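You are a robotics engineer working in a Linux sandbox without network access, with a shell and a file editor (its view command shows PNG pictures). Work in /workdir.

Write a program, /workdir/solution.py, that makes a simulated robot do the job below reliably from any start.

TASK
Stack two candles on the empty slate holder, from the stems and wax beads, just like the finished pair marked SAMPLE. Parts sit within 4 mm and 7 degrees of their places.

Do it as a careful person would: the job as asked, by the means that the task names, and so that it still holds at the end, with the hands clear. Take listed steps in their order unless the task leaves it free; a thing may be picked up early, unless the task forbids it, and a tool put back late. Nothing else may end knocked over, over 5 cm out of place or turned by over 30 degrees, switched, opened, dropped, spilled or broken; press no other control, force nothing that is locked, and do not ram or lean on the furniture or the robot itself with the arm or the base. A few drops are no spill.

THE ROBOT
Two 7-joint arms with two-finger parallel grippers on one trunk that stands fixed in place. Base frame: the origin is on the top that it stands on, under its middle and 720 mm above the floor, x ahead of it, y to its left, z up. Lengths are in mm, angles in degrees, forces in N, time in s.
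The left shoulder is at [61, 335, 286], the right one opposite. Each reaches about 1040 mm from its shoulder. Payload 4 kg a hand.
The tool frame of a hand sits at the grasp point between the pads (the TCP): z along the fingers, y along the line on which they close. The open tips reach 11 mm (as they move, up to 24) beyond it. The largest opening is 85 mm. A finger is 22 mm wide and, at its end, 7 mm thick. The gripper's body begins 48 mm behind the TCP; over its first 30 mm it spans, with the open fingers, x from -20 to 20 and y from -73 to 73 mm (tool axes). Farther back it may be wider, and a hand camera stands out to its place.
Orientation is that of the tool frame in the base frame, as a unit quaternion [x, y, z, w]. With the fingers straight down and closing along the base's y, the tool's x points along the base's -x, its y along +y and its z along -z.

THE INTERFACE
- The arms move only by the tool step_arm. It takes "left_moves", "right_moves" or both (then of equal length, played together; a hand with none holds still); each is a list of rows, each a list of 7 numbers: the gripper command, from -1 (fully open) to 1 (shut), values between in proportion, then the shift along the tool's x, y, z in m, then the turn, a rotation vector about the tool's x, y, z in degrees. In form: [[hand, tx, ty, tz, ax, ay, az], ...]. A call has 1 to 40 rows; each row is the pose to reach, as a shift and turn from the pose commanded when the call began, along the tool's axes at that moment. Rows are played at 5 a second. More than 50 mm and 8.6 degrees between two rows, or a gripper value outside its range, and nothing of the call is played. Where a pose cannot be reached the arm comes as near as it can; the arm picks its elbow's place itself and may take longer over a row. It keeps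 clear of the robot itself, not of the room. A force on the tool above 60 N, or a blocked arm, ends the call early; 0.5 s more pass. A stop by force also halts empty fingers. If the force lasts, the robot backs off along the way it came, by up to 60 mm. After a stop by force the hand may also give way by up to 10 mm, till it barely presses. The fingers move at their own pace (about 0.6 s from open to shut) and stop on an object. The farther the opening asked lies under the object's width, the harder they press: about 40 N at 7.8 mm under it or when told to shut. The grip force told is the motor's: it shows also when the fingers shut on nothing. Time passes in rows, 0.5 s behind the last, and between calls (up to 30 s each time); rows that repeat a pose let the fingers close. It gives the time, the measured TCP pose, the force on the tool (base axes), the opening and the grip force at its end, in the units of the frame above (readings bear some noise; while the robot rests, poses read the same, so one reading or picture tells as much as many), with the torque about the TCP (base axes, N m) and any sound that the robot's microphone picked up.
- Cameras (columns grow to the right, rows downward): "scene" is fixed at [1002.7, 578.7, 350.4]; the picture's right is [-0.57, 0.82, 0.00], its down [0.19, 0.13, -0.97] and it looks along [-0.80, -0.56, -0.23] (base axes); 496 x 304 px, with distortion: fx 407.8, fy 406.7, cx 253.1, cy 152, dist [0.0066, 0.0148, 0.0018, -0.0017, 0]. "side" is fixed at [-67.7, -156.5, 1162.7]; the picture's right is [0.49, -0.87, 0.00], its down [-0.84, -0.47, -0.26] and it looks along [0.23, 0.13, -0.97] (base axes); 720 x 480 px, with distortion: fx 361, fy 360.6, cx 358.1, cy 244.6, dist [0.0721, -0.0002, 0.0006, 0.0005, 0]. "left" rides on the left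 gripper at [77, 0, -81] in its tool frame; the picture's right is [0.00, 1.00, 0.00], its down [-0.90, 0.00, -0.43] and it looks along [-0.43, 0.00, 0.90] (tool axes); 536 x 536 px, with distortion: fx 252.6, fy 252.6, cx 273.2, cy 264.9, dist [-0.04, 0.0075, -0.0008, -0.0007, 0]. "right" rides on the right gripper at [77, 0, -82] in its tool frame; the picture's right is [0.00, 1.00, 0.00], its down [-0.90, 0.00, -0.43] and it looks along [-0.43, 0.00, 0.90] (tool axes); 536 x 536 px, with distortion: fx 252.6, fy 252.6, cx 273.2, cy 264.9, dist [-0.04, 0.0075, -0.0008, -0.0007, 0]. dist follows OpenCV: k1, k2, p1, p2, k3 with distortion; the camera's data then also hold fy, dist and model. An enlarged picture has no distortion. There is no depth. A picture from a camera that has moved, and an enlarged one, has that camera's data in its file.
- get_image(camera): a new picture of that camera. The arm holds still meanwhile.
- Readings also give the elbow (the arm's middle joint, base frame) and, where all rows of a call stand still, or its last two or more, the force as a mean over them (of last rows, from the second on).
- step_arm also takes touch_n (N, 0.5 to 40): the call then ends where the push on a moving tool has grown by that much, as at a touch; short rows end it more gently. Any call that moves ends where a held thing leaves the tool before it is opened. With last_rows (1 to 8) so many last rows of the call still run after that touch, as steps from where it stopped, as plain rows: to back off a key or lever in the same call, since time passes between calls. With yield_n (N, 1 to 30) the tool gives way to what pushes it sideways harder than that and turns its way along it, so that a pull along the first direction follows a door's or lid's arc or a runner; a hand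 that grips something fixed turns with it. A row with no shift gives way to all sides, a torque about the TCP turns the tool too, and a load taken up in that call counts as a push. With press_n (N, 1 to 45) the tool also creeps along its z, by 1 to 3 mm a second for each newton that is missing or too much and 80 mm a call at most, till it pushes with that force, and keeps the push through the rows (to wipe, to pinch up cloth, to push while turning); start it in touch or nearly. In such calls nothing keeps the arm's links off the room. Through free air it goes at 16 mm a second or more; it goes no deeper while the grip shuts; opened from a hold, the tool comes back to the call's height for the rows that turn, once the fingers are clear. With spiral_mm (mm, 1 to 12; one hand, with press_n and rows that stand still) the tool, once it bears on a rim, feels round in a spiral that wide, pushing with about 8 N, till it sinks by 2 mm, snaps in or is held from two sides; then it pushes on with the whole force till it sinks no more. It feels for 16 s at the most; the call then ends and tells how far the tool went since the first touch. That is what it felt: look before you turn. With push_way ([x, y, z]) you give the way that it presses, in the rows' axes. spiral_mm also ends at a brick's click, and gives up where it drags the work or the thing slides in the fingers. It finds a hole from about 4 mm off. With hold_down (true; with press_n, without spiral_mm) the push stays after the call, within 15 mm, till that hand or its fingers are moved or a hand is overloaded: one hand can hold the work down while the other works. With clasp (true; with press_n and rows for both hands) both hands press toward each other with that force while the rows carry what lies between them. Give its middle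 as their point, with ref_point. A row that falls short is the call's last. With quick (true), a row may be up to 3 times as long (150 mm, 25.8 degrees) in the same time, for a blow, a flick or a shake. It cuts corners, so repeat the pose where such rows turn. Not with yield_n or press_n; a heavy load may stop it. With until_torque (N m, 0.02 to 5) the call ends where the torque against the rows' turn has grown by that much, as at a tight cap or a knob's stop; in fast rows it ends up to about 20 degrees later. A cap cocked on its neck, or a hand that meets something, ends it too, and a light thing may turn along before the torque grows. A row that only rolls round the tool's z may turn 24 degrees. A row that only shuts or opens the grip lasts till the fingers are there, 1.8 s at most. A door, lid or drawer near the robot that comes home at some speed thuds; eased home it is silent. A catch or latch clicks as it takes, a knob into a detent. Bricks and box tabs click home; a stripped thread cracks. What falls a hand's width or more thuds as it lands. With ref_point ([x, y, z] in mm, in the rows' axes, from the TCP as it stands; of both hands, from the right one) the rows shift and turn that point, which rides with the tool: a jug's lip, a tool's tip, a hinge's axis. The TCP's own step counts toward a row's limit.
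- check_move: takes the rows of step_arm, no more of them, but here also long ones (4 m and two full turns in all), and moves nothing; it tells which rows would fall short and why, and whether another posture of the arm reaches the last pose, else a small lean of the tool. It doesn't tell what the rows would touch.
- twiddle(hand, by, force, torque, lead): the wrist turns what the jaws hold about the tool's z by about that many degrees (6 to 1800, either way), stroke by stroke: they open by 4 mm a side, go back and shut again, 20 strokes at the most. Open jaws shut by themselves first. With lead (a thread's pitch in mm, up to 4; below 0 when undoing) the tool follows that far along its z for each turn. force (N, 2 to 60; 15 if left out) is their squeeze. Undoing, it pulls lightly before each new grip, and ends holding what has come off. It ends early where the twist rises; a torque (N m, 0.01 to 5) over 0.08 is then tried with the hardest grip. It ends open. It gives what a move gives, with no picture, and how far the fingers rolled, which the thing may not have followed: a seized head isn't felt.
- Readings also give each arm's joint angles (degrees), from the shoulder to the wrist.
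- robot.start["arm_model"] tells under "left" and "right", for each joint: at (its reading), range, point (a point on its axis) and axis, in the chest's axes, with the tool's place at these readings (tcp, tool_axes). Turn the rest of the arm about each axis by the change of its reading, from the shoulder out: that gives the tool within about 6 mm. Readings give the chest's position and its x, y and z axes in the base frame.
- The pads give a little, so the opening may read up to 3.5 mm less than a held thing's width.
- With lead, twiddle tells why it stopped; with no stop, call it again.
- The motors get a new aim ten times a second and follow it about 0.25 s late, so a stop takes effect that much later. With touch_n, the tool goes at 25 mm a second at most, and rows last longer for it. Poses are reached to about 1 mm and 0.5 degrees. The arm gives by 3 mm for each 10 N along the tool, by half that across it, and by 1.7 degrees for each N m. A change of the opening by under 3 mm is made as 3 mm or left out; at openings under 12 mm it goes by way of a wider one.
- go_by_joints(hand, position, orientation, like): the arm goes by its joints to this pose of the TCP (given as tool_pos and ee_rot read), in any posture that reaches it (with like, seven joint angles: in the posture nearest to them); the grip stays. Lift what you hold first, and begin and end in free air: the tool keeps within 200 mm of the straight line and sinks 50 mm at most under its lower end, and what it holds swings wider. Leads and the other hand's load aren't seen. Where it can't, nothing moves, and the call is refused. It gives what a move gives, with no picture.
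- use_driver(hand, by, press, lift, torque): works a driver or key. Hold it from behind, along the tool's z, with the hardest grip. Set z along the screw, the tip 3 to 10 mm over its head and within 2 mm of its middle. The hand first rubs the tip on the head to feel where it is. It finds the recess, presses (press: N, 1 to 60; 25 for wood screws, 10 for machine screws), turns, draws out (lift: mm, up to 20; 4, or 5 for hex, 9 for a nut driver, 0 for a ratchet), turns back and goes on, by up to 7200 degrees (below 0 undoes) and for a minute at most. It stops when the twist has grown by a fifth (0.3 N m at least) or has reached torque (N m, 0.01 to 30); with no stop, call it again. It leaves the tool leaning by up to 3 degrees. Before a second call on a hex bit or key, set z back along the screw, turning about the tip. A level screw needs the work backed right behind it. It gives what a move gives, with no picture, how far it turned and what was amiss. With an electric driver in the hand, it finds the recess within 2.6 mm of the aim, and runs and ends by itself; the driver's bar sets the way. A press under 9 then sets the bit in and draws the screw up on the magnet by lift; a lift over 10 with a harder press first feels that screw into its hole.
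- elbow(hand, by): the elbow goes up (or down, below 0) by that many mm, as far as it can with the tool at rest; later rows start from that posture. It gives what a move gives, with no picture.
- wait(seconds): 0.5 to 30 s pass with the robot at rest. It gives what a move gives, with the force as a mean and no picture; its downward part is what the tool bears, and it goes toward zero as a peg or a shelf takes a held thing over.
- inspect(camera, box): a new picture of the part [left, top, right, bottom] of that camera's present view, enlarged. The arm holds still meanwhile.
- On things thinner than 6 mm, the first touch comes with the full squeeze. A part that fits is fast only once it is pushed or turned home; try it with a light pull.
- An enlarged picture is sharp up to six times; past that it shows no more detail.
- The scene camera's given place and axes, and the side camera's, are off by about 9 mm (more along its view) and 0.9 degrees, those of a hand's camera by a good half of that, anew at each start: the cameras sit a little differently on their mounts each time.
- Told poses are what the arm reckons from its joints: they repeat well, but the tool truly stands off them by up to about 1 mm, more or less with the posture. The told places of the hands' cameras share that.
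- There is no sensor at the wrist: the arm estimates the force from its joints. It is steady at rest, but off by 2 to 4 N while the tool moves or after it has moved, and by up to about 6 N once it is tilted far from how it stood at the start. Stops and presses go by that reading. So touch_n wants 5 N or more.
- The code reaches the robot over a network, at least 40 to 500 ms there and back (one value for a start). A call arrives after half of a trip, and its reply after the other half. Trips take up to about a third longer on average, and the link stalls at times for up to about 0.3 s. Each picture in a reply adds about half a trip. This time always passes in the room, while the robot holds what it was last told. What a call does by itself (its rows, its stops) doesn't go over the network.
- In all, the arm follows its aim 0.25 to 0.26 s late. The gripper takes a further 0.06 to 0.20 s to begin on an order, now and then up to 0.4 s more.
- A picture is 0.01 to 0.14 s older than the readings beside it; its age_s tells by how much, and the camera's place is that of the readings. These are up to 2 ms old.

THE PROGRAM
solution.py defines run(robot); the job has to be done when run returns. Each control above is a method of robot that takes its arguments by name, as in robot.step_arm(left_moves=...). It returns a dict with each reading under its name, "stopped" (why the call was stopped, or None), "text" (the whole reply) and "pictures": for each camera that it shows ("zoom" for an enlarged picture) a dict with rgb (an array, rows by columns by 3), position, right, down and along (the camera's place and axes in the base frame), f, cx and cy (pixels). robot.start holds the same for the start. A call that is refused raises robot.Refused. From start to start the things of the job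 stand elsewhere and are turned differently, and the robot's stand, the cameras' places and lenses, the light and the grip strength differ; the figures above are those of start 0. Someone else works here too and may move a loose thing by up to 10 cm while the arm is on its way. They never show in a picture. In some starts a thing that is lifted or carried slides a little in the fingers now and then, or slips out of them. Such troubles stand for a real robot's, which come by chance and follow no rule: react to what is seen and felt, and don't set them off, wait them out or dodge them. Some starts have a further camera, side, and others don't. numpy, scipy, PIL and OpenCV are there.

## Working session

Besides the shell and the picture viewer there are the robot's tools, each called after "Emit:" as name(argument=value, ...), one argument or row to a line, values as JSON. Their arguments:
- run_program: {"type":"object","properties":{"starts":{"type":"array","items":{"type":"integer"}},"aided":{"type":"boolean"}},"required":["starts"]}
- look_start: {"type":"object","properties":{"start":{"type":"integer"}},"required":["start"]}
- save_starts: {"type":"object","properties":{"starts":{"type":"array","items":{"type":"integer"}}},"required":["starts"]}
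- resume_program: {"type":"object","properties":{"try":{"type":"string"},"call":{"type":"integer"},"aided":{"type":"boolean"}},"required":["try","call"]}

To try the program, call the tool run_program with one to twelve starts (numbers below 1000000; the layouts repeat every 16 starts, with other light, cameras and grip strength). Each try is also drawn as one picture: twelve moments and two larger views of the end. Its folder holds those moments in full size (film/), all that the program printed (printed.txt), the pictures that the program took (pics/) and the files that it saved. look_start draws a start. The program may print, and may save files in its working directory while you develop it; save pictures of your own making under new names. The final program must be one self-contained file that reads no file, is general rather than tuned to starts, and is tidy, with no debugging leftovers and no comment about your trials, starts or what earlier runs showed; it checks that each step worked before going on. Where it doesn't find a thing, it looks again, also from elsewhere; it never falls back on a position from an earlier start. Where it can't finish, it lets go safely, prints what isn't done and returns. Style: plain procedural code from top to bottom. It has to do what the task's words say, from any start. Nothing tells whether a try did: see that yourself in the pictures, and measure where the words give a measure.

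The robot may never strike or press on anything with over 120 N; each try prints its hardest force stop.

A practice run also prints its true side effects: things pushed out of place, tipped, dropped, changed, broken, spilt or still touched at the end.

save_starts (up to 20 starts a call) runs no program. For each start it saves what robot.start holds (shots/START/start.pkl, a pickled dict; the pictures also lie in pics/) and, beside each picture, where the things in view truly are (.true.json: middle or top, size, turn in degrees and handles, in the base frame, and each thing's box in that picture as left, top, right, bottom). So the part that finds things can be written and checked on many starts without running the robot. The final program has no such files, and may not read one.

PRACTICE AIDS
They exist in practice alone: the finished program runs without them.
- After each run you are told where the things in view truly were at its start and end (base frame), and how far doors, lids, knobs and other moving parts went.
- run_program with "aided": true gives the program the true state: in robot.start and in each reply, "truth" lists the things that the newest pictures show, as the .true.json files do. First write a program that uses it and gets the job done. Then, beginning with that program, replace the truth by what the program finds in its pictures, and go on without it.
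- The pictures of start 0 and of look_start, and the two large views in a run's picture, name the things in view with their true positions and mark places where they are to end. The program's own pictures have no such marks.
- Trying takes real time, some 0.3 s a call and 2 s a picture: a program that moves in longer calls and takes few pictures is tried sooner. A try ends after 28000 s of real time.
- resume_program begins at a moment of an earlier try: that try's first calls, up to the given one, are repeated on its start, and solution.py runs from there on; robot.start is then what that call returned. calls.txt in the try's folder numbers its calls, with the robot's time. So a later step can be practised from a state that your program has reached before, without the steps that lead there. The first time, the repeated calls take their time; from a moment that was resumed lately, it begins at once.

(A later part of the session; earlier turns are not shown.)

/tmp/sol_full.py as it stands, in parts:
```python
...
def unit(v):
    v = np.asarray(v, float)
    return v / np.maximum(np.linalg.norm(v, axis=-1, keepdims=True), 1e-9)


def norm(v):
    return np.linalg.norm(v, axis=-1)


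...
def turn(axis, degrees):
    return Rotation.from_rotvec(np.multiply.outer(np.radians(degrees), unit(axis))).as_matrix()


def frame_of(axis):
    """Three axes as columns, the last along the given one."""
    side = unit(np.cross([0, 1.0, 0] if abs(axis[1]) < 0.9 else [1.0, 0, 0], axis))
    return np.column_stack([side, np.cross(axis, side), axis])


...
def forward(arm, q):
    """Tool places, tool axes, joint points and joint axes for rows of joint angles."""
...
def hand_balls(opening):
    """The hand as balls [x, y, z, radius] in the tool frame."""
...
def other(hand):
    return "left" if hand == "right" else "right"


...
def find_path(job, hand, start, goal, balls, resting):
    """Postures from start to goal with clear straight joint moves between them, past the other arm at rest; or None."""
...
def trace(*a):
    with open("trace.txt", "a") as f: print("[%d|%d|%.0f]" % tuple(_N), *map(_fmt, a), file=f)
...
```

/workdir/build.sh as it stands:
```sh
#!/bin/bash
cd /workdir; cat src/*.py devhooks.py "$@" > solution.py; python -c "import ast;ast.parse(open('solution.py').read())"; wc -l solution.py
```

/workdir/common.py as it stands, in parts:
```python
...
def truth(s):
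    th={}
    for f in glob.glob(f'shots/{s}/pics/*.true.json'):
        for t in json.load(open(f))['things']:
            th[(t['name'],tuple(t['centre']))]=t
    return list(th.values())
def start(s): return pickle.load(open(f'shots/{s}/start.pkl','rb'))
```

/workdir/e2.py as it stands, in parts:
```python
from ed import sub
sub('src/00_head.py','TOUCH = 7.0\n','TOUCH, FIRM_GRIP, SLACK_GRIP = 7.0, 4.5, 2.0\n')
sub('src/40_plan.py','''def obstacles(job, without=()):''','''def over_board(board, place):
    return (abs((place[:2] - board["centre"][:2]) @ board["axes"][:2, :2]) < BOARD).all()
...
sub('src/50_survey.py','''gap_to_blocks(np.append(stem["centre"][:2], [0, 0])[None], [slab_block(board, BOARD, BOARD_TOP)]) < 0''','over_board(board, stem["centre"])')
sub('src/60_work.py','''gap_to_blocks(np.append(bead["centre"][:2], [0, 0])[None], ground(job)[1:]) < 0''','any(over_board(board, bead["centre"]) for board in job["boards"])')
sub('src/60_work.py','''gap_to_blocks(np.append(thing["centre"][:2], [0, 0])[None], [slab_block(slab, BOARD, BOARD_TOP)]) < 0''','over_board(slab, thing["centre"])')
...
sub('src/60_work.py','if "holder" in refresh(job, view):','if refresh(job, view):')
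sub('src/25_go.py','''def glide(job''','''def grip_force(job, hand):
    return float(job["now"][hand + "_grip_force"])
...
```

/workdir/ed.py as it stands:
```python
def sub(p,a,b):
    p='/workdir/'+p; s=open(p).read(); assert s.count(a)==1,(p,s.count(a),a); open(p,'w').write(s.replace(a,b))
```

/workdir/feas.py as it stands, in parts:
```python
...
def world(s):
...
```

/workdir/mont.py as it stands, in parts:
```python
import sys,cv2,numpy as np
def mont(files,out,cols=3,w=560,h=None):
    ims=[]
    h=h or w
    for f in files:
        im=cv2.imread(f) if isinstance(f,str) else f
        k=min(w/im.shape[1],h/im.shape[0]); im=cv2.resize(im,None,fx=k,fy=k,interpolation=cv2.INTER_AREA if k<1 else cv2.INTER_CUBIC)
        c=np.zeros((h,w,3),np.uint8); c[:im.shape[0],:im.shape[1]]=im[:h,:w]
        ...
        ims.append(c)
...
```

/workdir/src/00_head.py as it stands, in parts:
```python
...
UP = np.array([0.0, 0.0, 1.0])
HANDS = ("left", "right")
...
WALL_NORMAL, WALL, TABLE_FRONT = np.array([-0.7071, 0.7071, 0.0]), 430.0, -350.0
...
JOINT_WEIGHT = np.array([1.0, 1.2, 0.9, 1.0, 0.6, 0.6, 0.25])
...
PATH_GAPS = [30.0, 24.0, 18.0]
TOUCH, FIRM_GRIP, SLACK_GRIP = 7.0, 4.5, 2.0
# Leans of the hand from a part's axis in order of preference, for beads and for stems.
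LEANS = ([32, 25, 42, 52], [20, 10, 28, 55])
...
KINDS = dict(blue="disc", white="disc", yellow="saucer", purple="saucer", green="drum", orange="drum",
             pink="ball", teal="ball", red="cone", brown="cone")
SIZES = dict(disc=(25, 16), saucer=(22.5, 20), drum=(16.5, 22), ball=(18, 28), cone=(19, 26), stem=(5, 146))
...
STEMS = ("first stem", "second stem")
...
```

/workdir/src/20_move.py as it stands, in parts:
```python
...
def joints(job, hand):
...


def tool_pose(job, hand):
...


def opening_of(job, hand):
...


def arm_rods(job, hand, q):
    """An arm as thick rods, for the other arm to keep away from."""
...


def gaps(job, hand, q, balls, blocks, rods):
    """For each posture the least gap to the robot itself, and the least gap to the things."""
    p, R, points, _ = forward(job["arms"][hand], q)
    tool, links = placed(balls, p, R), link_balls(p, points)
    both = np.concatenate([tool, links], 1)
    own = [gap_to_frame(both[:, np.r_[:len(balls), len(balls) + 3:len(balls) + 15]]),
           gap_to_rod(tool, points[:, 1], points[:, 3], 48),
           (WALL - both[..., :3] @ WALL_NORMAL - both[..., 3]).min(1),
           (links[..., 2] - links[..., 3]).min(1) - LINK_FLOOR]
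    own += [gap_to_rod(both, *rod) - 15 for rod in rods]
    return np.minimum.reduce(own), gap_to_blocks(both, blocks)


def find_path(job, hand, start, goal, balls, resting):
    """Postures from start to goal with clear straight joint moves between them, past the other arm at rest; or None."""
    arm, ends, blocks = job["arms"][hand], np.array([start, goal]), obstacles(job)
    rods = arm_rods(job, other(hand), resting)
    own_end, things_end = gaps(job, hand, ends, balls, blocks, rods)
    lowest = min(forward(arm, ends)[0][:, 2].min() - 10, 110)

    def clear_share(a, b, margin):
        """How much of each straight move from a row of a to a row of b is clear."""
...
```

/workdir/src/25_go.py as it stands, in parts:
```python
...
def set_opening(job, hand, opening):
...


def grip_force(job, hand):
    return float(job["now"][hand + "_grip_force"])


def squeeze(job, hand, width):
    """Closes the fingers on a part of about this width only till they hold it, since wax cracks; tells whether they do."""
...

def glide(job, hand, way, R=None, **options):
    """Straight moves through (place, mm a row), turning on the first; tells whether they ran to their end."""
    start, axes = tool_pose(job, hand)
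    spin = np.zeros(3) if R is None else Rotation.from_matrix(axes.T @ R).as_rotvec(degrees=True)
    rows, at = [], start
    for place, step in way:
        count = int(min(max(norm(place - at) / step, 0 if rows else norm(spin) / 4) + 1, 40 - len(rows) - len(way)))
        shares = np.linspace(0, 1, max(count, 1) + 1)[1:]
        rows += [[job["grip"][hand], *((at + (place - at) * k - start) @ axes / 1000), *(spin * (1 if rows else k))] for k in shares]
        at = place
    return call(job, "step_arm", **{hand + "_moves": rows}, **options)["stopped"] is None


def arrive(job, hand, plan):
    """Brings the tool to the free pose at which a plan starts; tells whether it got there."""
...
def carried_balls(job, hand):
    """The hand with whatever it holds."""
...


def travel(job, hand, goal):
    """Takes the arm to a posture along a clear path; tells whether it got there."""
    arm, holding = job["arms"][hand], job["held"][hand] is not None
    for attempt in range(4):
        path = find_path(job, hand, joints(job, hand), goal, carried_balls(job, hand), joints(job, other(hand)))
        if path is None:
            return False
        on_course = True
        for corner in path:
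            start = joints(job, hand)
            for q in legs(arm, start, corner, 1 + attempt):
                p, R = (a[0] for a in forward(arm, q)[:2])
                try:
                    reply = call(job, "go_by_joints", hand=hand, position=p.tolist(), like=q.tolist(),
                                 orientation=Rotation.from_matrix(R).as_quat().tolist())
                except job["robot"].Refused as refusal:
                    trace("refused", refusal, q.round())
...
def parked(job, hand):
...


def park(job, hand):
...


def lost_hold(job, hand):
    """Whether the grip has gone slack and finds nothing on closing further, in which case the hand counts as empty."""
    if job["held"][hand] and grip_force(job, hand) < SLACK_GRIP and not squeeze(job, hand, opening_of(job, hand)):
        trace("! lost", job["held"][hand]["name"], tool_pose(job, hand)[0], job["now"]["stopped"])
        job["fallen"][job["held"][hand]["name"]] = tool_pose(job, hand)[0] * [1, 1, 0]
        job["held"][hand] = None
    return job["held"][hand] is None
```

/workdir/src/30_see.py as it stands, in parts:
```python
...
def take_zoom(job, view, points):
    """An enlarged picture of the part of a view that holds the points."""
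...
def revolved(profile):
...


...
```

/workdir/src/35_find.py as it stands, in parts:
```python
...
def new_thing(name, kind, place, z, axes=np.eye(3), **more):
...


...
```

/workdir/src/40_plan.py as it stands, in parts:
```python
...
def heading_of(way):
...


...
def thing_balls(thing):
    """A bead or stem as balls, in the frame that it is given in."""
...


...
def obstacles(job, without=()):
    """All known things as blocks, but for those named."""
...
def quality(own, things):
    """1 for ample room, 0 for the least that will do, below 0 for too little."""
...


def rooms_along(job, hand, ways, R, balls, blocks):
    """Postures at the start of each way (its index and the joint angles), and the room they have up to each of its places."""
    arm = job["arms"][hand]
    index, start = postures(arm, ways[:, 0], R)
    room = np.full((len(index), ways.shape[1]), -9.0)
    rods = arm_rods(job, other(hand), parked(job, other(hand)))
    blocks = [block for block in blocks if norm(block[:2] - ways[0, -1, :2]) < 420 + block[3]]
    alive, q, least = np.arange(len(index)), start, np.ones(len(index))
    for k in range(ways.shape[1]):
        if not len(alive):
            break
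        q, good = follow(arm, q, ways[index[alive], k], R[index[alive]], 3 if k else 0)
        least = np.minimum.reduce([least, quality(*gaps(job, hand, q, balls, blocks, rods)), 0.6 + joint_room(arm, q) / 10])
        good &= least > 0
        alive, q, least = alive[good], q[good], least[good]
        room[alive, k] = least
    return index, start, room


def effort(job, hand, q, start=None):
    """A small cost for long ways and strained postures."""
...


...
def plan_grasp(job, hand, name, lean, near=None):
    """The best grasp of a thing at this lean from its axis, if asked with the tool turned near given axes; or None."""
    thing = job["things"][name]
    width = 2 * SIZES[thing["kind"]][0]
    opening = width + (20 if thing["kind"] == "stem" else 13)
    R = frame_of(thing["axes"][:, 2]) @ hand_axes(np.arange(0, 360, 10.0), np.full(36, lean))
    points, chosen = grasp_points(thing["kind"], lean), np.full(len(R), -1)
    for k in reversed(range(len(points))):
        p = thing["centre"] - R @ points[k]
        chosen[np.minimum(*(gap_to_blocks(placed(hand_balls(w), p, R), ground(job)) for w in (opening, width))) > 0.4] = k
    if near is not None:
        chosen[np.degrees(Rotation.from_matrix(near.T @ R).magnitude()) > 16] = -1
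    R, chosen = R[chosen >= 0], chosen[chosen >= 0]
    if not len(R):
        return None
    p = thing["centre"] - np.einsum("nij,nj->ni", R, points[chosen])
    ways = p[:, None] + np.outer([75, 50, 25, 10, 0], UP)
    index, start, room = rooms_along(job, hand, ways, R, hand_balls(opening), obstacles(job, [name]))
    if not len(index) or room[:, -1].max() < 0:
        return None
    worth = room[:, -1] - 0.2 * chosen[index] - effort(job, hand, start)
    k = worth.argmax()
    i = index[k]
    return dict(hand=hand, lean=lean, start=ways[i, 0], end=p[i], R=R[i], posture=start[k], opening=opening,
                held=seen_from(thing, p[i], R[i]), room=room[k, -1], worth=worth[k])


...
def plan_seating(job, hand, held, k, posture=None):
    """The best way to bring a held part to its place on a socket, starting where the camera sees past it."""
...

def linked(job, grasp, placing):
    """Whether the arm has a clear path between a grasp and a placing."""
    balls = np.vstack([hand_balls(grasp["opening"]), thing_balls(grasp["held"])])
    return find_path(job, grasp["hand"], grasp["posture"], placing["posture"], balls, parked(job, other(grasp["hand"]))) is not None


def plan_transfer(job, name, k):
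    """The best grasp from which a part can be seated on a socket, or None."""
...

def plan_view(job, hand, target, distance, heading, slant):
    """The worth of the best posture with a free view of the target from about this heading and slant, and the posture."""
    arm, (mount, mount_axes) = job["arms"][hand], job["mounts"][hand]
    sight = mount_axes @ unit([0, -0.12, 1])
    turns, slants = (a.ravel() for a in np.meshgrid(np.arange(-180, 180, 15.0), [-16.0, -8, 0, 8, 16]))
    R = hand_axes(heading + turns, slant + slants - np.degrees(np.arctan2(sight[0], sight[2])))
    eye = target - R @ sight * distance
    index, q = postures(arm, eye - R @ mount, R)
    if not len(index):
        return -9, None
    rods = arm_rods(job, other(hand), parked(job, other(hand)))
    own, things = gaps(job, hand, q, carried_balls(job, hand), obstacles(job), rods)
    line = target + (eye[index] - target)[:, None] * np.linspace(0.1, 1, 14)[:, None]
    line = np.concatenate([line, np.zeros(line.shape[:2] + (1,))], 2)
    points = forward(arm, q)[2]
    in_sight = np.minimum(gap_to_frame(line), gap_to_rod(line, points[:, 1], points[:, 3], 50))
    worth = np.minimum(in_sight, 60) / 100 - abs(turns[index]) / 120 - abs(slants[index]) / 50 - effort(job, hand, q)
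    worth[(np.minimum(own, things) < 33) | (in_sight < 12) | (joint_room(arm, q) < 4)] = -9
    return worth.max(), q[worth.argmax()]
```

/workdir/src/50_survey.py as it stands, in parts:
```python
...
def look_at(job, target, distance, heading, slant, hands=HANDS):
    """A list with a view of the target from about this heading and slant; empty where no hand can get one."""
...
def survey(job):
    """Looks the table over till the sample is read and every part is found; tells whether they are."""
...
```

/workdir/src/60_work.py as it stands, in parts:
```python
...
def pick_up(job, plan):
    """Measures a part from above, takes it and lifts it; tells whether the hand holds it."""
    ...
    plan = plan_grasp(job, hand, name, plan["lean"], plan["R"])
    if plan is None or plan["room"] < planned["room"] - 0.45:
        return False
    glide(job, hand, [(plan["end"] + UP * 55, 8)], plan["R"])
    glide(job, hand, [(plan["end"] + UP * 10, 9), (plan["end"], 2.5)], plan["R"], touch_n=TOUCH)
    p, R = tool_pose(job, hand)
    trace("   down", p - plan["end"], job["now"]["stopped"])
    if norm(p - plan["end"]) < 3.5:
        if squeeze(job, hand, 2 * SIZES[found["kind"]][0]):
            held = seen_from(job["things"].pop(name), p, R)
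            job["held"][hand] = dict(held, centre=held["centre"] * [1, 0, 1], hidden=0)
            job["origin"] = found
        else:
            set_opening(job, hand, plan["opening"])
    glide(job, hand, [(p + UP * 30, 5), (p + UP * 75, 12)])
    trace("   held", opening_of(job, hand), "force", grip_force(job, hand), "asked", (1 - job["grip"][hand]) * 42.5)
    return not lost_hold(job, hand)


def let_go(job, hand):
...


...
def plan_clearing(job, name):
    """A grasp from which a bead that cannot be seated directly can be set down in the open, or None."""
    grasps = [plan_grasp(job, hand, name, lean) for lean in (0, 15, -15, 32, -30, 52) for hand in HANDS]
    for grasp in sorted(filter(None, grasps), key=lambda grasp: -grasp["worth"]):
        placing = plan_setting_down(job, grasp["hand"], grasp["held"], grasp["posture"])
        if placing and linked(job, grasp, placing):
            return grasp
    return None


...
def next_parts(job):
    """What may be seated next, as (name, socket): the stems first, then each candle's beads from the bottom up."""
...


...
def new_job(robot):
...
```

```bash
cd /workdir && cat vis.py common.py ed.py; cat > t1.py <<'EOF'
exec(open('/workdir/feas.py').read().split("if __name__")[0])
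s=start(0)
print(s['arm_model']['right']['range'], s['arm_model']['right']['axis'])
print(truth(0)[:4])
EOF
python t1.py; grep -c . runs/018_start5/calls.txt; sed -n 76,84p runs/018_start5/calls.txt | cut -c1-400; sed -n 816,824p runs/018_start5/calls.txt | cut -c1-400
```

```text
import sys,time,pickle,glob,os
for f in sorted(glob.glob('/workdir/src/[0-8]*.py')): exec(compile(open(f).read(),f,'exec'))
from common import *
from mont import mont
np.set_printoptions(suppress=True,linewidth=200,precision=2)
def trace(*a): print(*a)
def vjob(): return dict(gain=dict(left=np.ones(3),right=np.ones(3)),mount_error=dict(left=np.zeros(6),right=np.zeros(6)))
def load(s,job=None):
    job=job or vjob(); L=pickle.load(open(glob.glob(f'/workdir/runs/01[1-9]_start{s}/log.pkl')[0],'rb')); V=[]
    for l in L:
        job['now']=l['now']; v=make_view(job,l['hand'],l['full']); v['truth']=l['truth']; V.append(v)
    return job,V
def bgr(v):
    return (cv2.cvtColor(v['lab'],cv2.COLOR_Lab2BGR)*1.5*255).clip(0,255).astype(np.uint8)
def bead(n,c,axis=UP): return dict(name=n,kind=KINDS[n],centre=np.array(c,float),axes=frame_of(axis))
def tilt(f): return float(angle_between(f['axes'][:,2],UP))
def crop(v,fits,size=40,out=240,text='',at=None):
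    fits=fits if isinstance(fits,list) else [fits]; at=fits[0]['centre'] if at is None else at
    c=project(v,at); w=size*v['f']/((at-v['eye'])@v['axes'][:,2]); k=out/2/w
    M=np.array([[k,0,out/2-k*c[0]],[0,k,out/2-k*c[1]]]); im=cv2.warpAffine((bgr(v)*(0.8+0.2*v['free'][...,None])).astype(np.uint8),M,(out,out),flags=cv2.INTER_CUBIC)
    for f in fits:
      for e,colour in contours(f,(v['eye']-f['centre'])@f['axes'],v['f']/((f['centre']-v['eye'])@v['axes'][:,2])>2.6):
        for p in project(v,f['centre']+e[:,:3]@f['axes'].T):
            q=(M@[*p,1]*16).astype(int); cv2.circle(im,q,9,(255,0,255) if f['name'] not in('purple','pink') else (0,255,255),-1,cv2.LINE_AA,4)
    cv2.putText(im,text,(2,12),0,0.42,(255,255,255),1); return im
def load_aided(r):
    job=vjob(); L=pickle.load(open(f'/workdir/runs/{r}/log.pkl','rb'))
    for l in L:
        c=l['full']; A=np.column_stack([c['right'],c['down'],c['along']])
        import dev
        R=A@dev.CAM_R.T; n=l['name']; w=10 if 'stem' in n else 2*SIZES[KINDS[n]][0]
        job['now']={l['hand']+'_tool_pos':c['position']-R@dev.CAM_P,l['hand']+'_ee_rot':Rotation.from_matrix(R).as_quat(),l['hand']+'_opening':w+(0 if l['tag'] in('held','above','lost') else 13)}
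        l['v']=make_view(job,l['hand'],c); l['z']=make_view(job,l['hand'],l['zoom'])
    return L
def truths(V):
    T={}
    for v in V:
        for t in v['truth']: T[t['name'].split()[0] if 'stem' not in t['name'] else 'stem%d'%(t['centre'][0]>0)]=t
    return T
import json,glob,pickle,numpy as np,cv2
def truth(s):
    th={}
    for f in glob.glob(f'shots/{s}/pics/*.true.json'):
        for t in json.load(open(f))['things']:
            th[(t['name'],tuple(t['centre']))]=t
    return list(th.values())
def start(s): return pickle.load(open(f'shots/{s}/start.pkl','rb'))
def sub(p,a,b):
    p='/workdir/'+p; s=open(p).read(); assert s.count(a)==1,(p,s.count(a),a); open(p,'w').write(s.replace(a,b))
[[-175.0, 175.0], [-126.0, 126.0], [-175.0, 175.0], [2.0, 145.0], [-175.0, 175.0], [-117.0, 117.0], [-175.0, 175.0]] [[0.0, 0.0, 1.0], [-0.42, 0.9075, 0.0], [-0.197, -0.0912, -0.9761], [-0.6684, 0.7409, 0.0657], [-0.7247, -0.6686, 0.1669], [-0.6781, 0.735, -0.0003], [-0.001, -0.0004, 1.0]]
[{'name': 'slate holder', 'centre': [121.0, -109.0, 17.0], 'size': [200.0, 85.0, 34.0], 'yaw': -163.0, 'tilt': 0, 'foot_top_z': [0.0, 34.0]}, {'name': 'wax stem', 'centre': [-180.0, -304.0, 79.0], 'size': [10.0, 10.0, 146.0], 'yaw': 135.0, 'tilt': 0, 'foot_top_z': [6.0, 152.0]}, {'name': 'wax stem', 'centre': [304.0, 180.0, 79.0], 'size': [10.0, 10.0, 146.0], 'yaw': 135.0, 'tilt': 0, 'foot_top_z': [6.0, 152.0]}, {'name': 'blue wax bead', 'centre': [430.0, 199.0, 8.0], 'size': [50.0, 50.0, 16.0], 'yaw': -72.0, 'tilt': 0, 'foot_top_z': [0.0, 16.0], 'box': [45, 113, 93, 159]}]
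1051
76 211.9 s step_arm
77 213.2 s step_arm
78 216.0 s step_arm
79 219.5 s go_by_joints
80 223.1 s go_by_joints
81 224.2 s step_arm
82 225.4 s step_arm
83 226.6 s step_arm
84 227.8 s step_arm
816 2466.8 s step_arm
817 2468.2 s step_arm
818 2470.8 s step_arm
819 2474.2 s go_by_joints
820 2475.4 s step_arm
821 2476.6 s step_arm
822 2479.2 s go_by_joints
823 2481.0 s go_by_joints
824 2484.8 s go_by_joints
```

```bash
cd /workdir && cat > t2.py <<'EOF'
exec(open('/workdir/feas.py').read().split("if __name__")[0])
for s in map(int,sys.argv[1:]):
    job=world(s); t0=time.time(); out=''
    while next_parts(job):
        for i,(n,k) in enumerate(next_parts(job)):
            g=plan_transfer(job,n,k)
            if g: break
        else: out+=' STUCK %s'%next_parts(job); break
        h=g['hand']; pl=plan_seating(job,h,g['held'],k,g['posture'])
        balls = np.vstack([hand_balls(g["opening"]), thing_balls(g["held"])])
        job['held'][h]=g['held']
        path=find_path(job,h,g['posture'],pl['posture'],balls,parked(job,other(h)))
        job['held'][h]=None
        Q=np.vstack([a+(b-a)*np.linspace(0,1,20)[:,None] for a,b in zip([g['posture']]+path,path)]) if path else g['posture'][None]
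        P=forward(job['arms'][h],Q)[0]
        out+=' %s%s:%s%d[%d,%d,%d]'%('!'*i,n[:3],h[0],g['lean'],(P@WALL_NORMAL).min()-TABLE_FRONT,P[:,2].max(),norm(np.diff(P,axis=0)).sum())
        job['holder']['stacks'][k].append(n); job['things'].pop(n); job['now'][h+'_joint angles']=pl['posture']; job['now'][other(h)+'_joint angles']=parked(job,other(h))
    print(s,out,'t',round(time.time()-t0),flush=True)
EOF
(OMP_NUM_THREADS=1 python t2.py 0 1 2 3 > v/o1.txt &  OMP_NUM_THREADS=1 python t2.py 4 5 6 7 > v/o2.txt; wait); cat v/o1.txt v/o2.txt
```

```text
0  fir:l20[134,290,570] sec:l20[199,242,450] pur:l32[100,502,924] ora:l32[144,202,298] whi:l32[135,199,205] tea:l32[83,517,1013] bro:l32[115,200,179] blu:l32[155,271,579] pin:l32[164,202,394] yel:l32[-74,598,1468] gre:l32[170,317,429] red:r42[-72,232,587] t 10
1  fir:l20[180,321,495] sec:l20[107,206,363] blu:r32[155,199,467] pin:l32[82,209,455] yel:l32[182,343,467] gre:l32[190,202,178] red:l32[213,200,334] pur:l32[55,558,1648] ora:l32[101,202,365] whi:l32[77,199,144] tea:l32[77,404,1352] bro:l32[81,200,243] t 9
2  fir:l20[163,290,741] sec:l20[126,206,314] blu:l32[25,309,705] pin:l32[135,457,1033] yel:l32[182,269,566] gre:l32[182,202,429] red:r42[-124,223,1103] pur:r42[-163,1143,3734] ora:r32[191,202,276] whi:r32[190,199,154] tea:l32[75,507,1205] bro:l32[80,200,219] t 10
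3  fir:l20[55,478,1217] sec:l20[205,206,285] blu:l32[67,199,463] pin:r42[-165,201,1174] yel:r32[129,271,442] gre:r32[198,393,625] red:l32[26,605,1866] pur:l42[83,289,687] ora:l32[193,202,198] whi:l32[127,199,163] tea:l32[177,242,400] bro:l32[184,200,178] t 10
4  fir:l20[163,206,333] sec:l20[173,206,284] blu:l32[97,199,470] pin:l32[199,202,384] yel:l25[134,222,258] gre:l32[15,202,604] red:l32[181,200,358] pur:r32[38,202,330] ora:r32[146,202,323] whi:r32[52,199,239] tea:l32[128,366,731] bro:l32[156,200,335] t 10
5  fir:l20[168,290,730] sec:l20[180,206,292] blu:l32[60,199,480] pin:r32[-67,202,598] yel:l32[150,400,685] gre:l32[167,234,361] red:l32[90,377,870] pur:l32[61,533,1182] ora:l32[164,283,382] whi:l32[151,199,116] tea:l32[138,284,726] bro:l32[147,200,181] t 9
6  fir:l20[149,291,732] sec:l20[141,206,282] blu:r32[178,199,507] pin:l32[105,440,1043] yel:l32[131,250,483] gre:l32[137,265,392] red:l32[15,502,1745] pur:r42[185,658,1204] ora:r32[209,202,238] whi:r32[141,404,543] tea:l32[43,325,1076] bro:l32[121,200,200] t 10
7  fir:l20[140,292,719] sec:l20[148,206,289] blu:r32[192,199,521] pin:l32[124,417,1152] yel:l32[116,477,724] gre:r32[138,313,542] red:l32[114,458,1128] pur:r42[183,311,903] ora:r32[124,202,252] whi:r32[124,199,118] tea:l32[107,301,581] bro:l32[121,200,202] t 10
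```

```bash
cd /workdir && cat > e1.py <<'EOF'
from ed import sub
sub('src/00_head.py','TOUCH, FIRM_GRIP, SLACK_GRIP = 7.0, 4.5, 2.0\n','TOUCH, SLACK_GRIP = 7.0, 2.0\n# Wax cracks in a hard grip, so the fingers are asked to close only so far under a part\'s width.\nBEAD_SQUEEZE, STEM_SQUEEZE = 4.0, 2.7\n')
s=open('src/25_go.py').read()
a=s.index('def grip_force('); b=s.index('def glide(')
s=s[:a]+'''def gripping(job, hand):
    """Whether something keeps the fingers from the opening asked."""
    asked = (1 - job["grip"][hand]) * 42.5
    return job["now"][hand + "_grip_force"] > SLACK_GRIP or opening_of(job, hand) > asked + 1.4


'''+s[b:]
a=s.index('def lost_hold(')
s=s[:a]+'''def lost_hold(job, hand):
    """Whether the hand is empty; a part that has slipped out of it is entered as fallen."""
    if job["held"][hand] and not gripping(job, hand):
        trace("! lost", job["held"][hand]["name"], tool_pose(job, hand)[0], job["now"]["stopped"])
        job["fallen"][job["held"][hand]["name"]] = tool_pose(job, hand)[0] * [1, 1, 0]
        job["held"][hand] = None
    return job["held"][hand] is None
'''
s=s.replace('carried_balls(job, hand), joints(job, other(hand)))','carried_balls(job, hand), joints(job, other(hand)), holding)')
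open('src/25_go.py','w').write(s)
sub('src/60_work.py','''        if squeeze(job, hand, 2 * SIZES[found["kind"]][0]):
''','''        width = 2 * SIZES[found["kind"]][0]
        set_opening(job, hand, width - (STEM_SQUEEZE if name in STEMS else BEAD_SQUEEZE))
        if gripping(job, hand) and abs(opening_of(job, hand) - width + 0.5) < 3:
''')
sub('src/60_work.py','grip_force(job, hand), "asked"','job["now"][hand + "_grip_force"], "asked"')

s=open('src/20_move.py').read()
a=s.index('def find_path(')
s=s[:a]+'''def clear_share(room, a, b, margin):
    """How much of each straight joint move from a row of a to a row of b is clear; less margin will do near the room's ends."""
    a, b = np.broadcast_arrays(np.atleast_2d(a), np.atleast_2d(b))
    own_end, things_end = room["end gaps"]
    counts = (norm((b - a) * JOINT_WEIGHT) / 2.5).astype(int) + 1
    done, alive = np.zeros(len(a), int), np.arange(len(a))
    while len(alive):
        k = np.minimum((done[alive, None] + np.arange(1, 9)) / counts[alive, None], 1)
        q = (a[alive, None] + (b - a)[alive, None] * k[..., None]).reshape(-1, 7)
        own, things = gaps(room["arm"], q, room["balls"], room["blocks"], room["rods"])
        away = norm((q[:, None] - room["ends"]) * JOINT_WEIGHT)
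        good = own > np.minimum((own_end - 2 + 0.4 * np.maximum(away - 6, 0)).min(1), margin)
        good &= things > np.minimum((things_end - 2 + 0.6 * np.maximum(away - 3, 0)).min(1), margin)
        good &= forward(room["arm"], q)[0][:, 2] > room["lowest"]
        run = np.cumprod(good.reshape(-1, 8), 1).sum(1)
        done[alive] += run
        alive = alive[(run == 8) & (done[alive] < counts[alive])]
    return np.minimum(done / counts, 1)


def connect(room, random):
    """Grows a tree of clear moves from each end of the room till they meet; gives the path and its margin, or None."""
    arm, (start, goal) = room["arm"], room["ends"]
    if clear_share(room, start, goal, PATH_GAPS[0])[0] == 1:
        return room["ends"], PATH_GAPS[0]
    trees = [([start], [-1]), ([goal], [-1])]
    for attempt, margin in enumerate(np.repeat(PATH_GAPS, 8)):
        aims = start + (goal - start) * random.random((24, 1)) + random.normal(size=(24, 7)) * (10 + 3 * attempt)
        aims, tips = np.clip(aims, arm["low"], arm["high"]), []
        for nodes, parents in trees[::1 if attempt % 2 else -1]:
            known = np.array(nodes)
            nearest = norm((aims[:, None] - known) * JOINT_WEIGHT).argmin(1)
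            share = clear_share(room, known[nearest], aims, margin)
            aims = known[nearest] + (aims - known[nearest]) * share[:, None]
            tips.append(len(nodes) + np.arange(len(aims)))
            nodes += list(aims)
            parents += list(nearest)
        if (share == 1).any():
            halves = [[], []]
            for half, (nodes, parents), tip in zip(halves, trees, tips[::1 if attempt % 2 else -1]):
                at = tip[(share == 1).argmax()]
                while at >= 0:
                    half.append(nodes[at])
                    at = parents[at]
            rest, path = halves[0][::-1] + halves[1][1:], [start]
            while len(rest) > 1:
                reach = np.flatnonzero(clear_share(room, rest[0], rest[1:], margin) == 1)
                rest = rest[(reach[-1] if len(reach) else 0) + 1:]
                path.append(rest[0])
            return np.array(path), margin
    return None


def carrying_cost(arm, paths):
    """The length of each path, counted for more where the tool is high up or near the table's edge."""
    moves = np.diff(paths, axis=1)
    q = paths[:, :-1, None] + moves[:, :, None] * (np.arange(6)[:, None] + 0.5) / 6
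    p = forward(arm, q.reshape(-1, 7))[0].reshape(q.shape[:3] + (3,))
    risk = 1 + np.maximum(p[..., 2] - 200, 0) / 60 + np.clip((TABLE_FRONT + 130 - p @ WALL_NORMAL) / 25, 0, 10)
    return (norm(moves * JOINT_WEIGHT) * risk.mean(2) + 20).sum(1)


def kept_low(room, random, path, margin):
    """The path, bent so that it runs low and over the table where there is room for that."""
    arm = room["arm"]
    best, least = path, carrying_cost(arm, path[None])[0]
    if len(path) == 2:
        path = np.array([path[0], path.mean(0), path[1]])
    for spread in np.geomspace(20, 4, 16):
        if least < 1.3 * norm((path[-1] - path[0]) * JOINT_WEIGHT) + 20 * len(path):
            break
        tries = np.tile(path, (100, 1, 1))
        tries[:, 1:-1] += random.normal(size=(100, len(path) - 2, 7)) * spread * random.random((100, len(path) - 2, 1))
        tries[:, 1:-1] = np.clip(tries[:, 1:-1], arm["low"], arm["high"])
        costs = carrying_cost(arm, tries)
        picks = np.argsort(costs)[[0, 1, 2, 4, 6, 9, 13, 18]]
        clear = clear_share(room, tries[picks, :-1].reshape(-1, 7), tries[picks, 1:].reshape(-1, 7), margin).reshape(8, -1).min(1) == 1
        if clear.any():
            path, cost = tries[picks[clear][0]], costs[picks[clear][0]]
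            best, least = (path, cost) if cost < least else (best, least)
    return best


def find_path(job, hand, start, goal, balls, resting, carrying):
    """Postures from start to goal with clear straight joint moves between them, past the other arm at rest; or None."""
    arm, ends = job["arms"][hand], np.array([start, goal])
    room = dict(arm=arm, ends=ends, balls=balls, blocks=obstacles(job), rods=arm_rods(job, other(hand), resting),
                lowest=min(forward(arm, ends)[0][:, 2].min() - 10, 110))
    room["end gaps"] = gaps(arm, ends, balls, room["blocks"], room["rods"])
    found = connect(room, job["random"])
    return found and (kept_low(room, job["random"], *found) if carrying else found[0])
'''
s=s.replace('''def gaps(job, hand, q, balls, blocks, rods):''','''def gaps(arm, q, balls, blocks, rods):''').replace('''    p, R, points, _ = forward(job["arms"][hand], q)
    tool''','''    p, R, points, _ = forward(arm, q)
    tool''')
open('src/20_move.py','w').write(s)
sub('src/25_go.py','for corner in path:','for corner in path[1:]:')
sub('src/40_plan.py','quality(*gaps(job, hand, q,','quality(*gaps(arm, q,')
sub('src/40_plan.py','own, things = gaps(job, hand, q,','own, things = gaps(arm, q,')
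s=open('src/40_plan.py').read()
a=s.index('def linked('); b=s.index('def plan_view(')
s=s[:a]+'''def route_cost(job, grasp, placing):
    """The cost of carrying a part from a grasp to a placing; without a clear path it is endless."""
    hand, balls = grasp["hand"], np.vstack([hand_balls(grasp["opening"]), thing_balls(grasp["held"])])
    path = find_path(job, hand, grasp["posture"], placing["posture"], balls, parked(job, other(hand)), True)
    return np.inf if path is None else min(carrying_cost(job["arms"][hand], path[None])[0] / 1000, 1)


def plan_transfer(job, name, k):
    """The best grasp from which a part can be seated on a socket, or None."""
    best, most = None, -9
    for rank, lean in enumerate(LEANS[name in STEMS]):
        for hand in HANDS:
            grasp = plan_grasp(job, hand, name, lean)
            placing = grasp and plan_seating(job, hand, grasp["held"], k, grasp["posture"])
            if placing:
                worth = min(grasp["room"], placing["room"]) - placing["drop"] / 30 + (grasp["worth"] + placing["worth"]) / 2 - rank / 12
                worth -= route_cost(job, grasp, placing) if worth > most else 0
                best, most = (grasp, worth) if worth > most else (best, most)
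        if most > 1.1:
            break
    return best


'''+s[b:]
s=s.replace('''    worth = room[:, -1] - 0.2 * chosen[index] - effort(job, hand, start)
''','''    swing = abs(start[:, 0] - heading_of(job["holder"]["centre"] - job["arms"][hand]["point"][0]))
    worth = room[:, -1] - 0.2 * chosen[index] - effort(job, hand, start) - np.maximum(swing - 100, 0) / 150
''')
open('src/40_plan.py','w').write(s)
sub('src/60_work.py','if placing and linked(job, grasp, placing):','if placing and route_cost(job, grasp, placing) < np.inf:')
EOF
python e1.py; sed -i 's/parked(job,other(h)))$/parked(job,other(h)),True)/; s/zip(\[g\[.posture.\]\]+path,path)\]) if path else/zip(path[:-1],path[1:])]) if path is not None else/' t2.py; sed -i 's/=parked(job,other(h)),True)/=parked(job,other(h))/' t2.py; cat t2.py | sed -n 10,18p
(OMP_NUM_THREADS=1 python t2.py 0 1 2 3 > v/o1.txt &  OMP_NUM_THREADS=1 python t2.py 4 5 6 7 > v/o2.txt; wait); cat v/o1.txt v/o2.txt
```

```text
        balls = np.vstack([hand_balls(g["opening"]), thing_balls(g["held"])])
        job['held'][h]=g['held']
        path=find_path(job,h,g['posture'],pl['posture'],balls,parked(job,other(h)),True)
        job['held'][h]=None
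        Q=np.vstack([a+(b-a)*np.linspace(0,1,20)[:,None] for a,b in zip(path[:-1],path[1:])]) if path is not None else g['posture'][None]
        P=forward(job['arms'][h],Q)[0]
        out+=' %s%s:%s%d[%d,%d,%d]'%('!'*i,n[:3],h[0],g['lean'],(P@WALL_NORMAL).min()-TABLE_FRONT,P[:,2].max(),norm(np.diff(P,axis=0)).sum())
        job['holder']['stacks'][k].append(n); job['things'].pop(n); job['now'][h+'_joint angles']=pl['posture']; job['now'][other(h)+'_joint angles']=parked(job,other(h))
    print(s,out,'t',round(time.time()-t0),flush=True)
0  fir:r20[153,227,473] sec:r20[215,206,362] pur:r32[164,291,632] ora:r32[217,202,287] whi:r32[215,199,196] tea:r32[209,278,669] bro:r32[151,200,196] blu:l32[157,242,643] pin:l32[164,202,499] yel:l32[167,270,334] gre:l32[209,202,278] red:r42[-62,206,721] t 21
1  fir:r20[205,210,381] sec:r20[128,206,347] blu:l32[158,199,519] pin:l32[82,202,452] yel:r32[216,247,301] gre:r32[187,202,290] red:r32[195,246,432] pur:r32[153,200,443] ora:r32[145,202,376] whi:r32[137,199,132] tea:l32[77,274,897] bro:l32[88,200,242] t 16
2  fir:r20[187,221,334] sec:r20[126,206,306] blu:l32[195,214,503] pin:r32[182,226,723] yel:r32[197,242,350] gre:r32[192,202,261] red:r42[133,229,468] pur:r42[178,237,1077] ora:r32[191,202,276] whi:r32[190,199,154] tea:l32[80,382,962] bro:l32[94,200,200] t 26
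3  fir:r20[206,212,339] sec:r20[239,206,262] blu:l32[101,199,490] pin:r42[98,222,907] yel:r32[188,221,319] gre:r32[198,265,390] red:r32[116,237,682] pur:l42[176,336,568] ora:l32[201,202,194] whi:r32[126,199,153] tea:l32[177,264,437] bro:l32[201,200,161] t 28
4  fir:r20[183,211,331] sec:r20[185,206,265] blu:r32[120,218,483] pin:l32[-4,214,702] yel:l32[137,256,320] gre:l32[166,234,458] red:r32[171,250,464] pur:r32[102,202,274] ora:l32[175,202,172] whi:l32[108,199,173] tea:l32[109,207,641] bro:l32[145,200,348] t 17
5  fir:r20[186,206,332] sec:r20[196,206,274] blu:l32[133,217,482] pin:l32[109,202,346] yel:l32[156,241,440] gre:l32[117,239,399] red:r32[166,228,447] pur:r32[127,253,589] ora:r32[176,202,224] whi:r32[154,199,112] tea:l32[138,286,520] bro:l32[154,200,174] t 19
6  fir:r20[166,206,349] sec:r20[142,206,276] blu:r32[191,199,522] pin:l32[105,287,788] yel:r32[152,247,379] gre:r32[190,227,245] red:l32[120,476,925] pur:r42[165,246,752] ora:r32[209,202,238] whi:r32[141,199,211] tea:r32[191,202,573] bro:r32[199,200,197] t 23
7  fir:r20[166,206,397] sec:r20[150,206,280] blu:r32[206,199,525] pin:r32[172,202,436] yel:r32[129,216,298] gre:r32[138,221,459] red:r32[120,269,599] pur:r42[185,212,401] ora:l32[153,202,216] whi:l32[140,199,110] tea:l32[104,246,780] bro:l32[122,200,201] t 24
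```

```bash
cd /workdir && cat > drophook.py <<'EOF'

# ---- dev: parts are dropped on purpose
_call2 = call
_RNG = np.random.default_rng(); _DROPS = {}; _DROP_P = 1.0; _DROP_MAX = 1
def call(job, name, **a):
    hand = a.get("hand"); held = name == "go_by_joints" and job["held"][hand]
    if held and gripping(job, hand) and _DROPS.get(held["name"], 0) < _DROP_MAX:
        _DROPS[held["name"]] = _DROPS.get(held["name"], 0) + 1
        if _RNG.random() < _DROP_P:
            q0, q1, f = joints(job, hand), np.array(a["like"]), _RNG.uniform(0.15, 0.75)
            q = q0 + (q1 - q0) * f
            P, R = forward(job["arms"][hand], np.array([q, q + (q1 - q0) * 0.02]))[:2]
            _call2(job, name, hand=hand, position=P[0].tolist(), like=q.tolist(), orientation=Rotation.from_matrix(R[0]).as_quat().tolist())
            way = unit(P[1] - P[0]) @ R[0] * _RNG.uniform(0.006, 0.016); spin = unit(_RNG.normal(size=3)) * 4
            g = job["grip"][hand]
            _call2(job, "step_arm", **{hand + "_moves": [[g - 0.3 * (0 < k < 4), *(way * k), *(spin * k)] for k in (1, 2, 3, 4)] + [[g, *(way * 4), *(spin * 4)]] * 3})
            trace("! dropped on purpose", held["name"], tool_pose(job, hand)[0])
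    return _call2(job, name, **a)
EOF
cat > t3.py <<'EOF'

def run(robot):
    job = new_job(robot)
    if not survey(job): return
    global _DROP_P
    job["holder"]["stacks"][0].append("ghost"); 
    names = list(STEMS) + list(_RNG.permutation(list(KINDS)))
    for name in map(str, names):
        for _ in range(2):
            grasp = name in job["things"] and plan_transfer(job, name, int(name in STEMS))
            if grasp and pick_up(job, grasp): break
        else:
            print(name, "not picked"); continue
        hand = grasp["hand"]; plan = plan_seating(job, hand, job["held"][hand], int(name in STEMS))
        arrive(job, hand, plan)
        if not lost_hold(job, hand):
            print(name, "not dropped"); let_go(job, hand); job["fallen"][name] = tool_pose(job, hand)[0] * [1, 1, 0]
        set_opening(job, hand, 85)
        last = job["fallen"][name]; T = []
        for heading in (0, 120, 240):
            look_at(job, last, 370, heading, 14)
            T = [t for t in _TRUTH if t["name"].startswith("wax stem" if name in STEMS else name) and (name not in STEMS or (t["tilt"] > 5 and all(norm(np.array(t["centre"]) - o["centre"]) > 9 for o in job["things"].values())))]
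            if T: break
        if not T:
            print(name, "gone", last); continue
        t = T[0]; c = np.array(t["centre"], float); print(name, "from", last.round(), "at", c, "tilt", t["tilt"], "yaw", t["yaw"], "pic", _N[1] - 1)
        job["things"][name] = new_thing(name, KINDS.get(name, "stem"), c, c[2], np.eye(3) if name in KINDS else frame_of(turn(UP, t["yaw"])[:, 0]), hidden=0)
        if t["tilt"] > 5:
            for heading in (0, 120, 240):
                for view in look_at(job, c, 260, heading, 30):
                    take_zoom(job, view, c + revolved([(30, -20), (30, 20)]) * [2.6 if name in STEMS else 1] * 1)
        job["fallen"][name] = c
    for hand in HANDS: park(job, hand)
EOF
./build.sh drophook.py t3.py
```

```text
1718 solution.py
```

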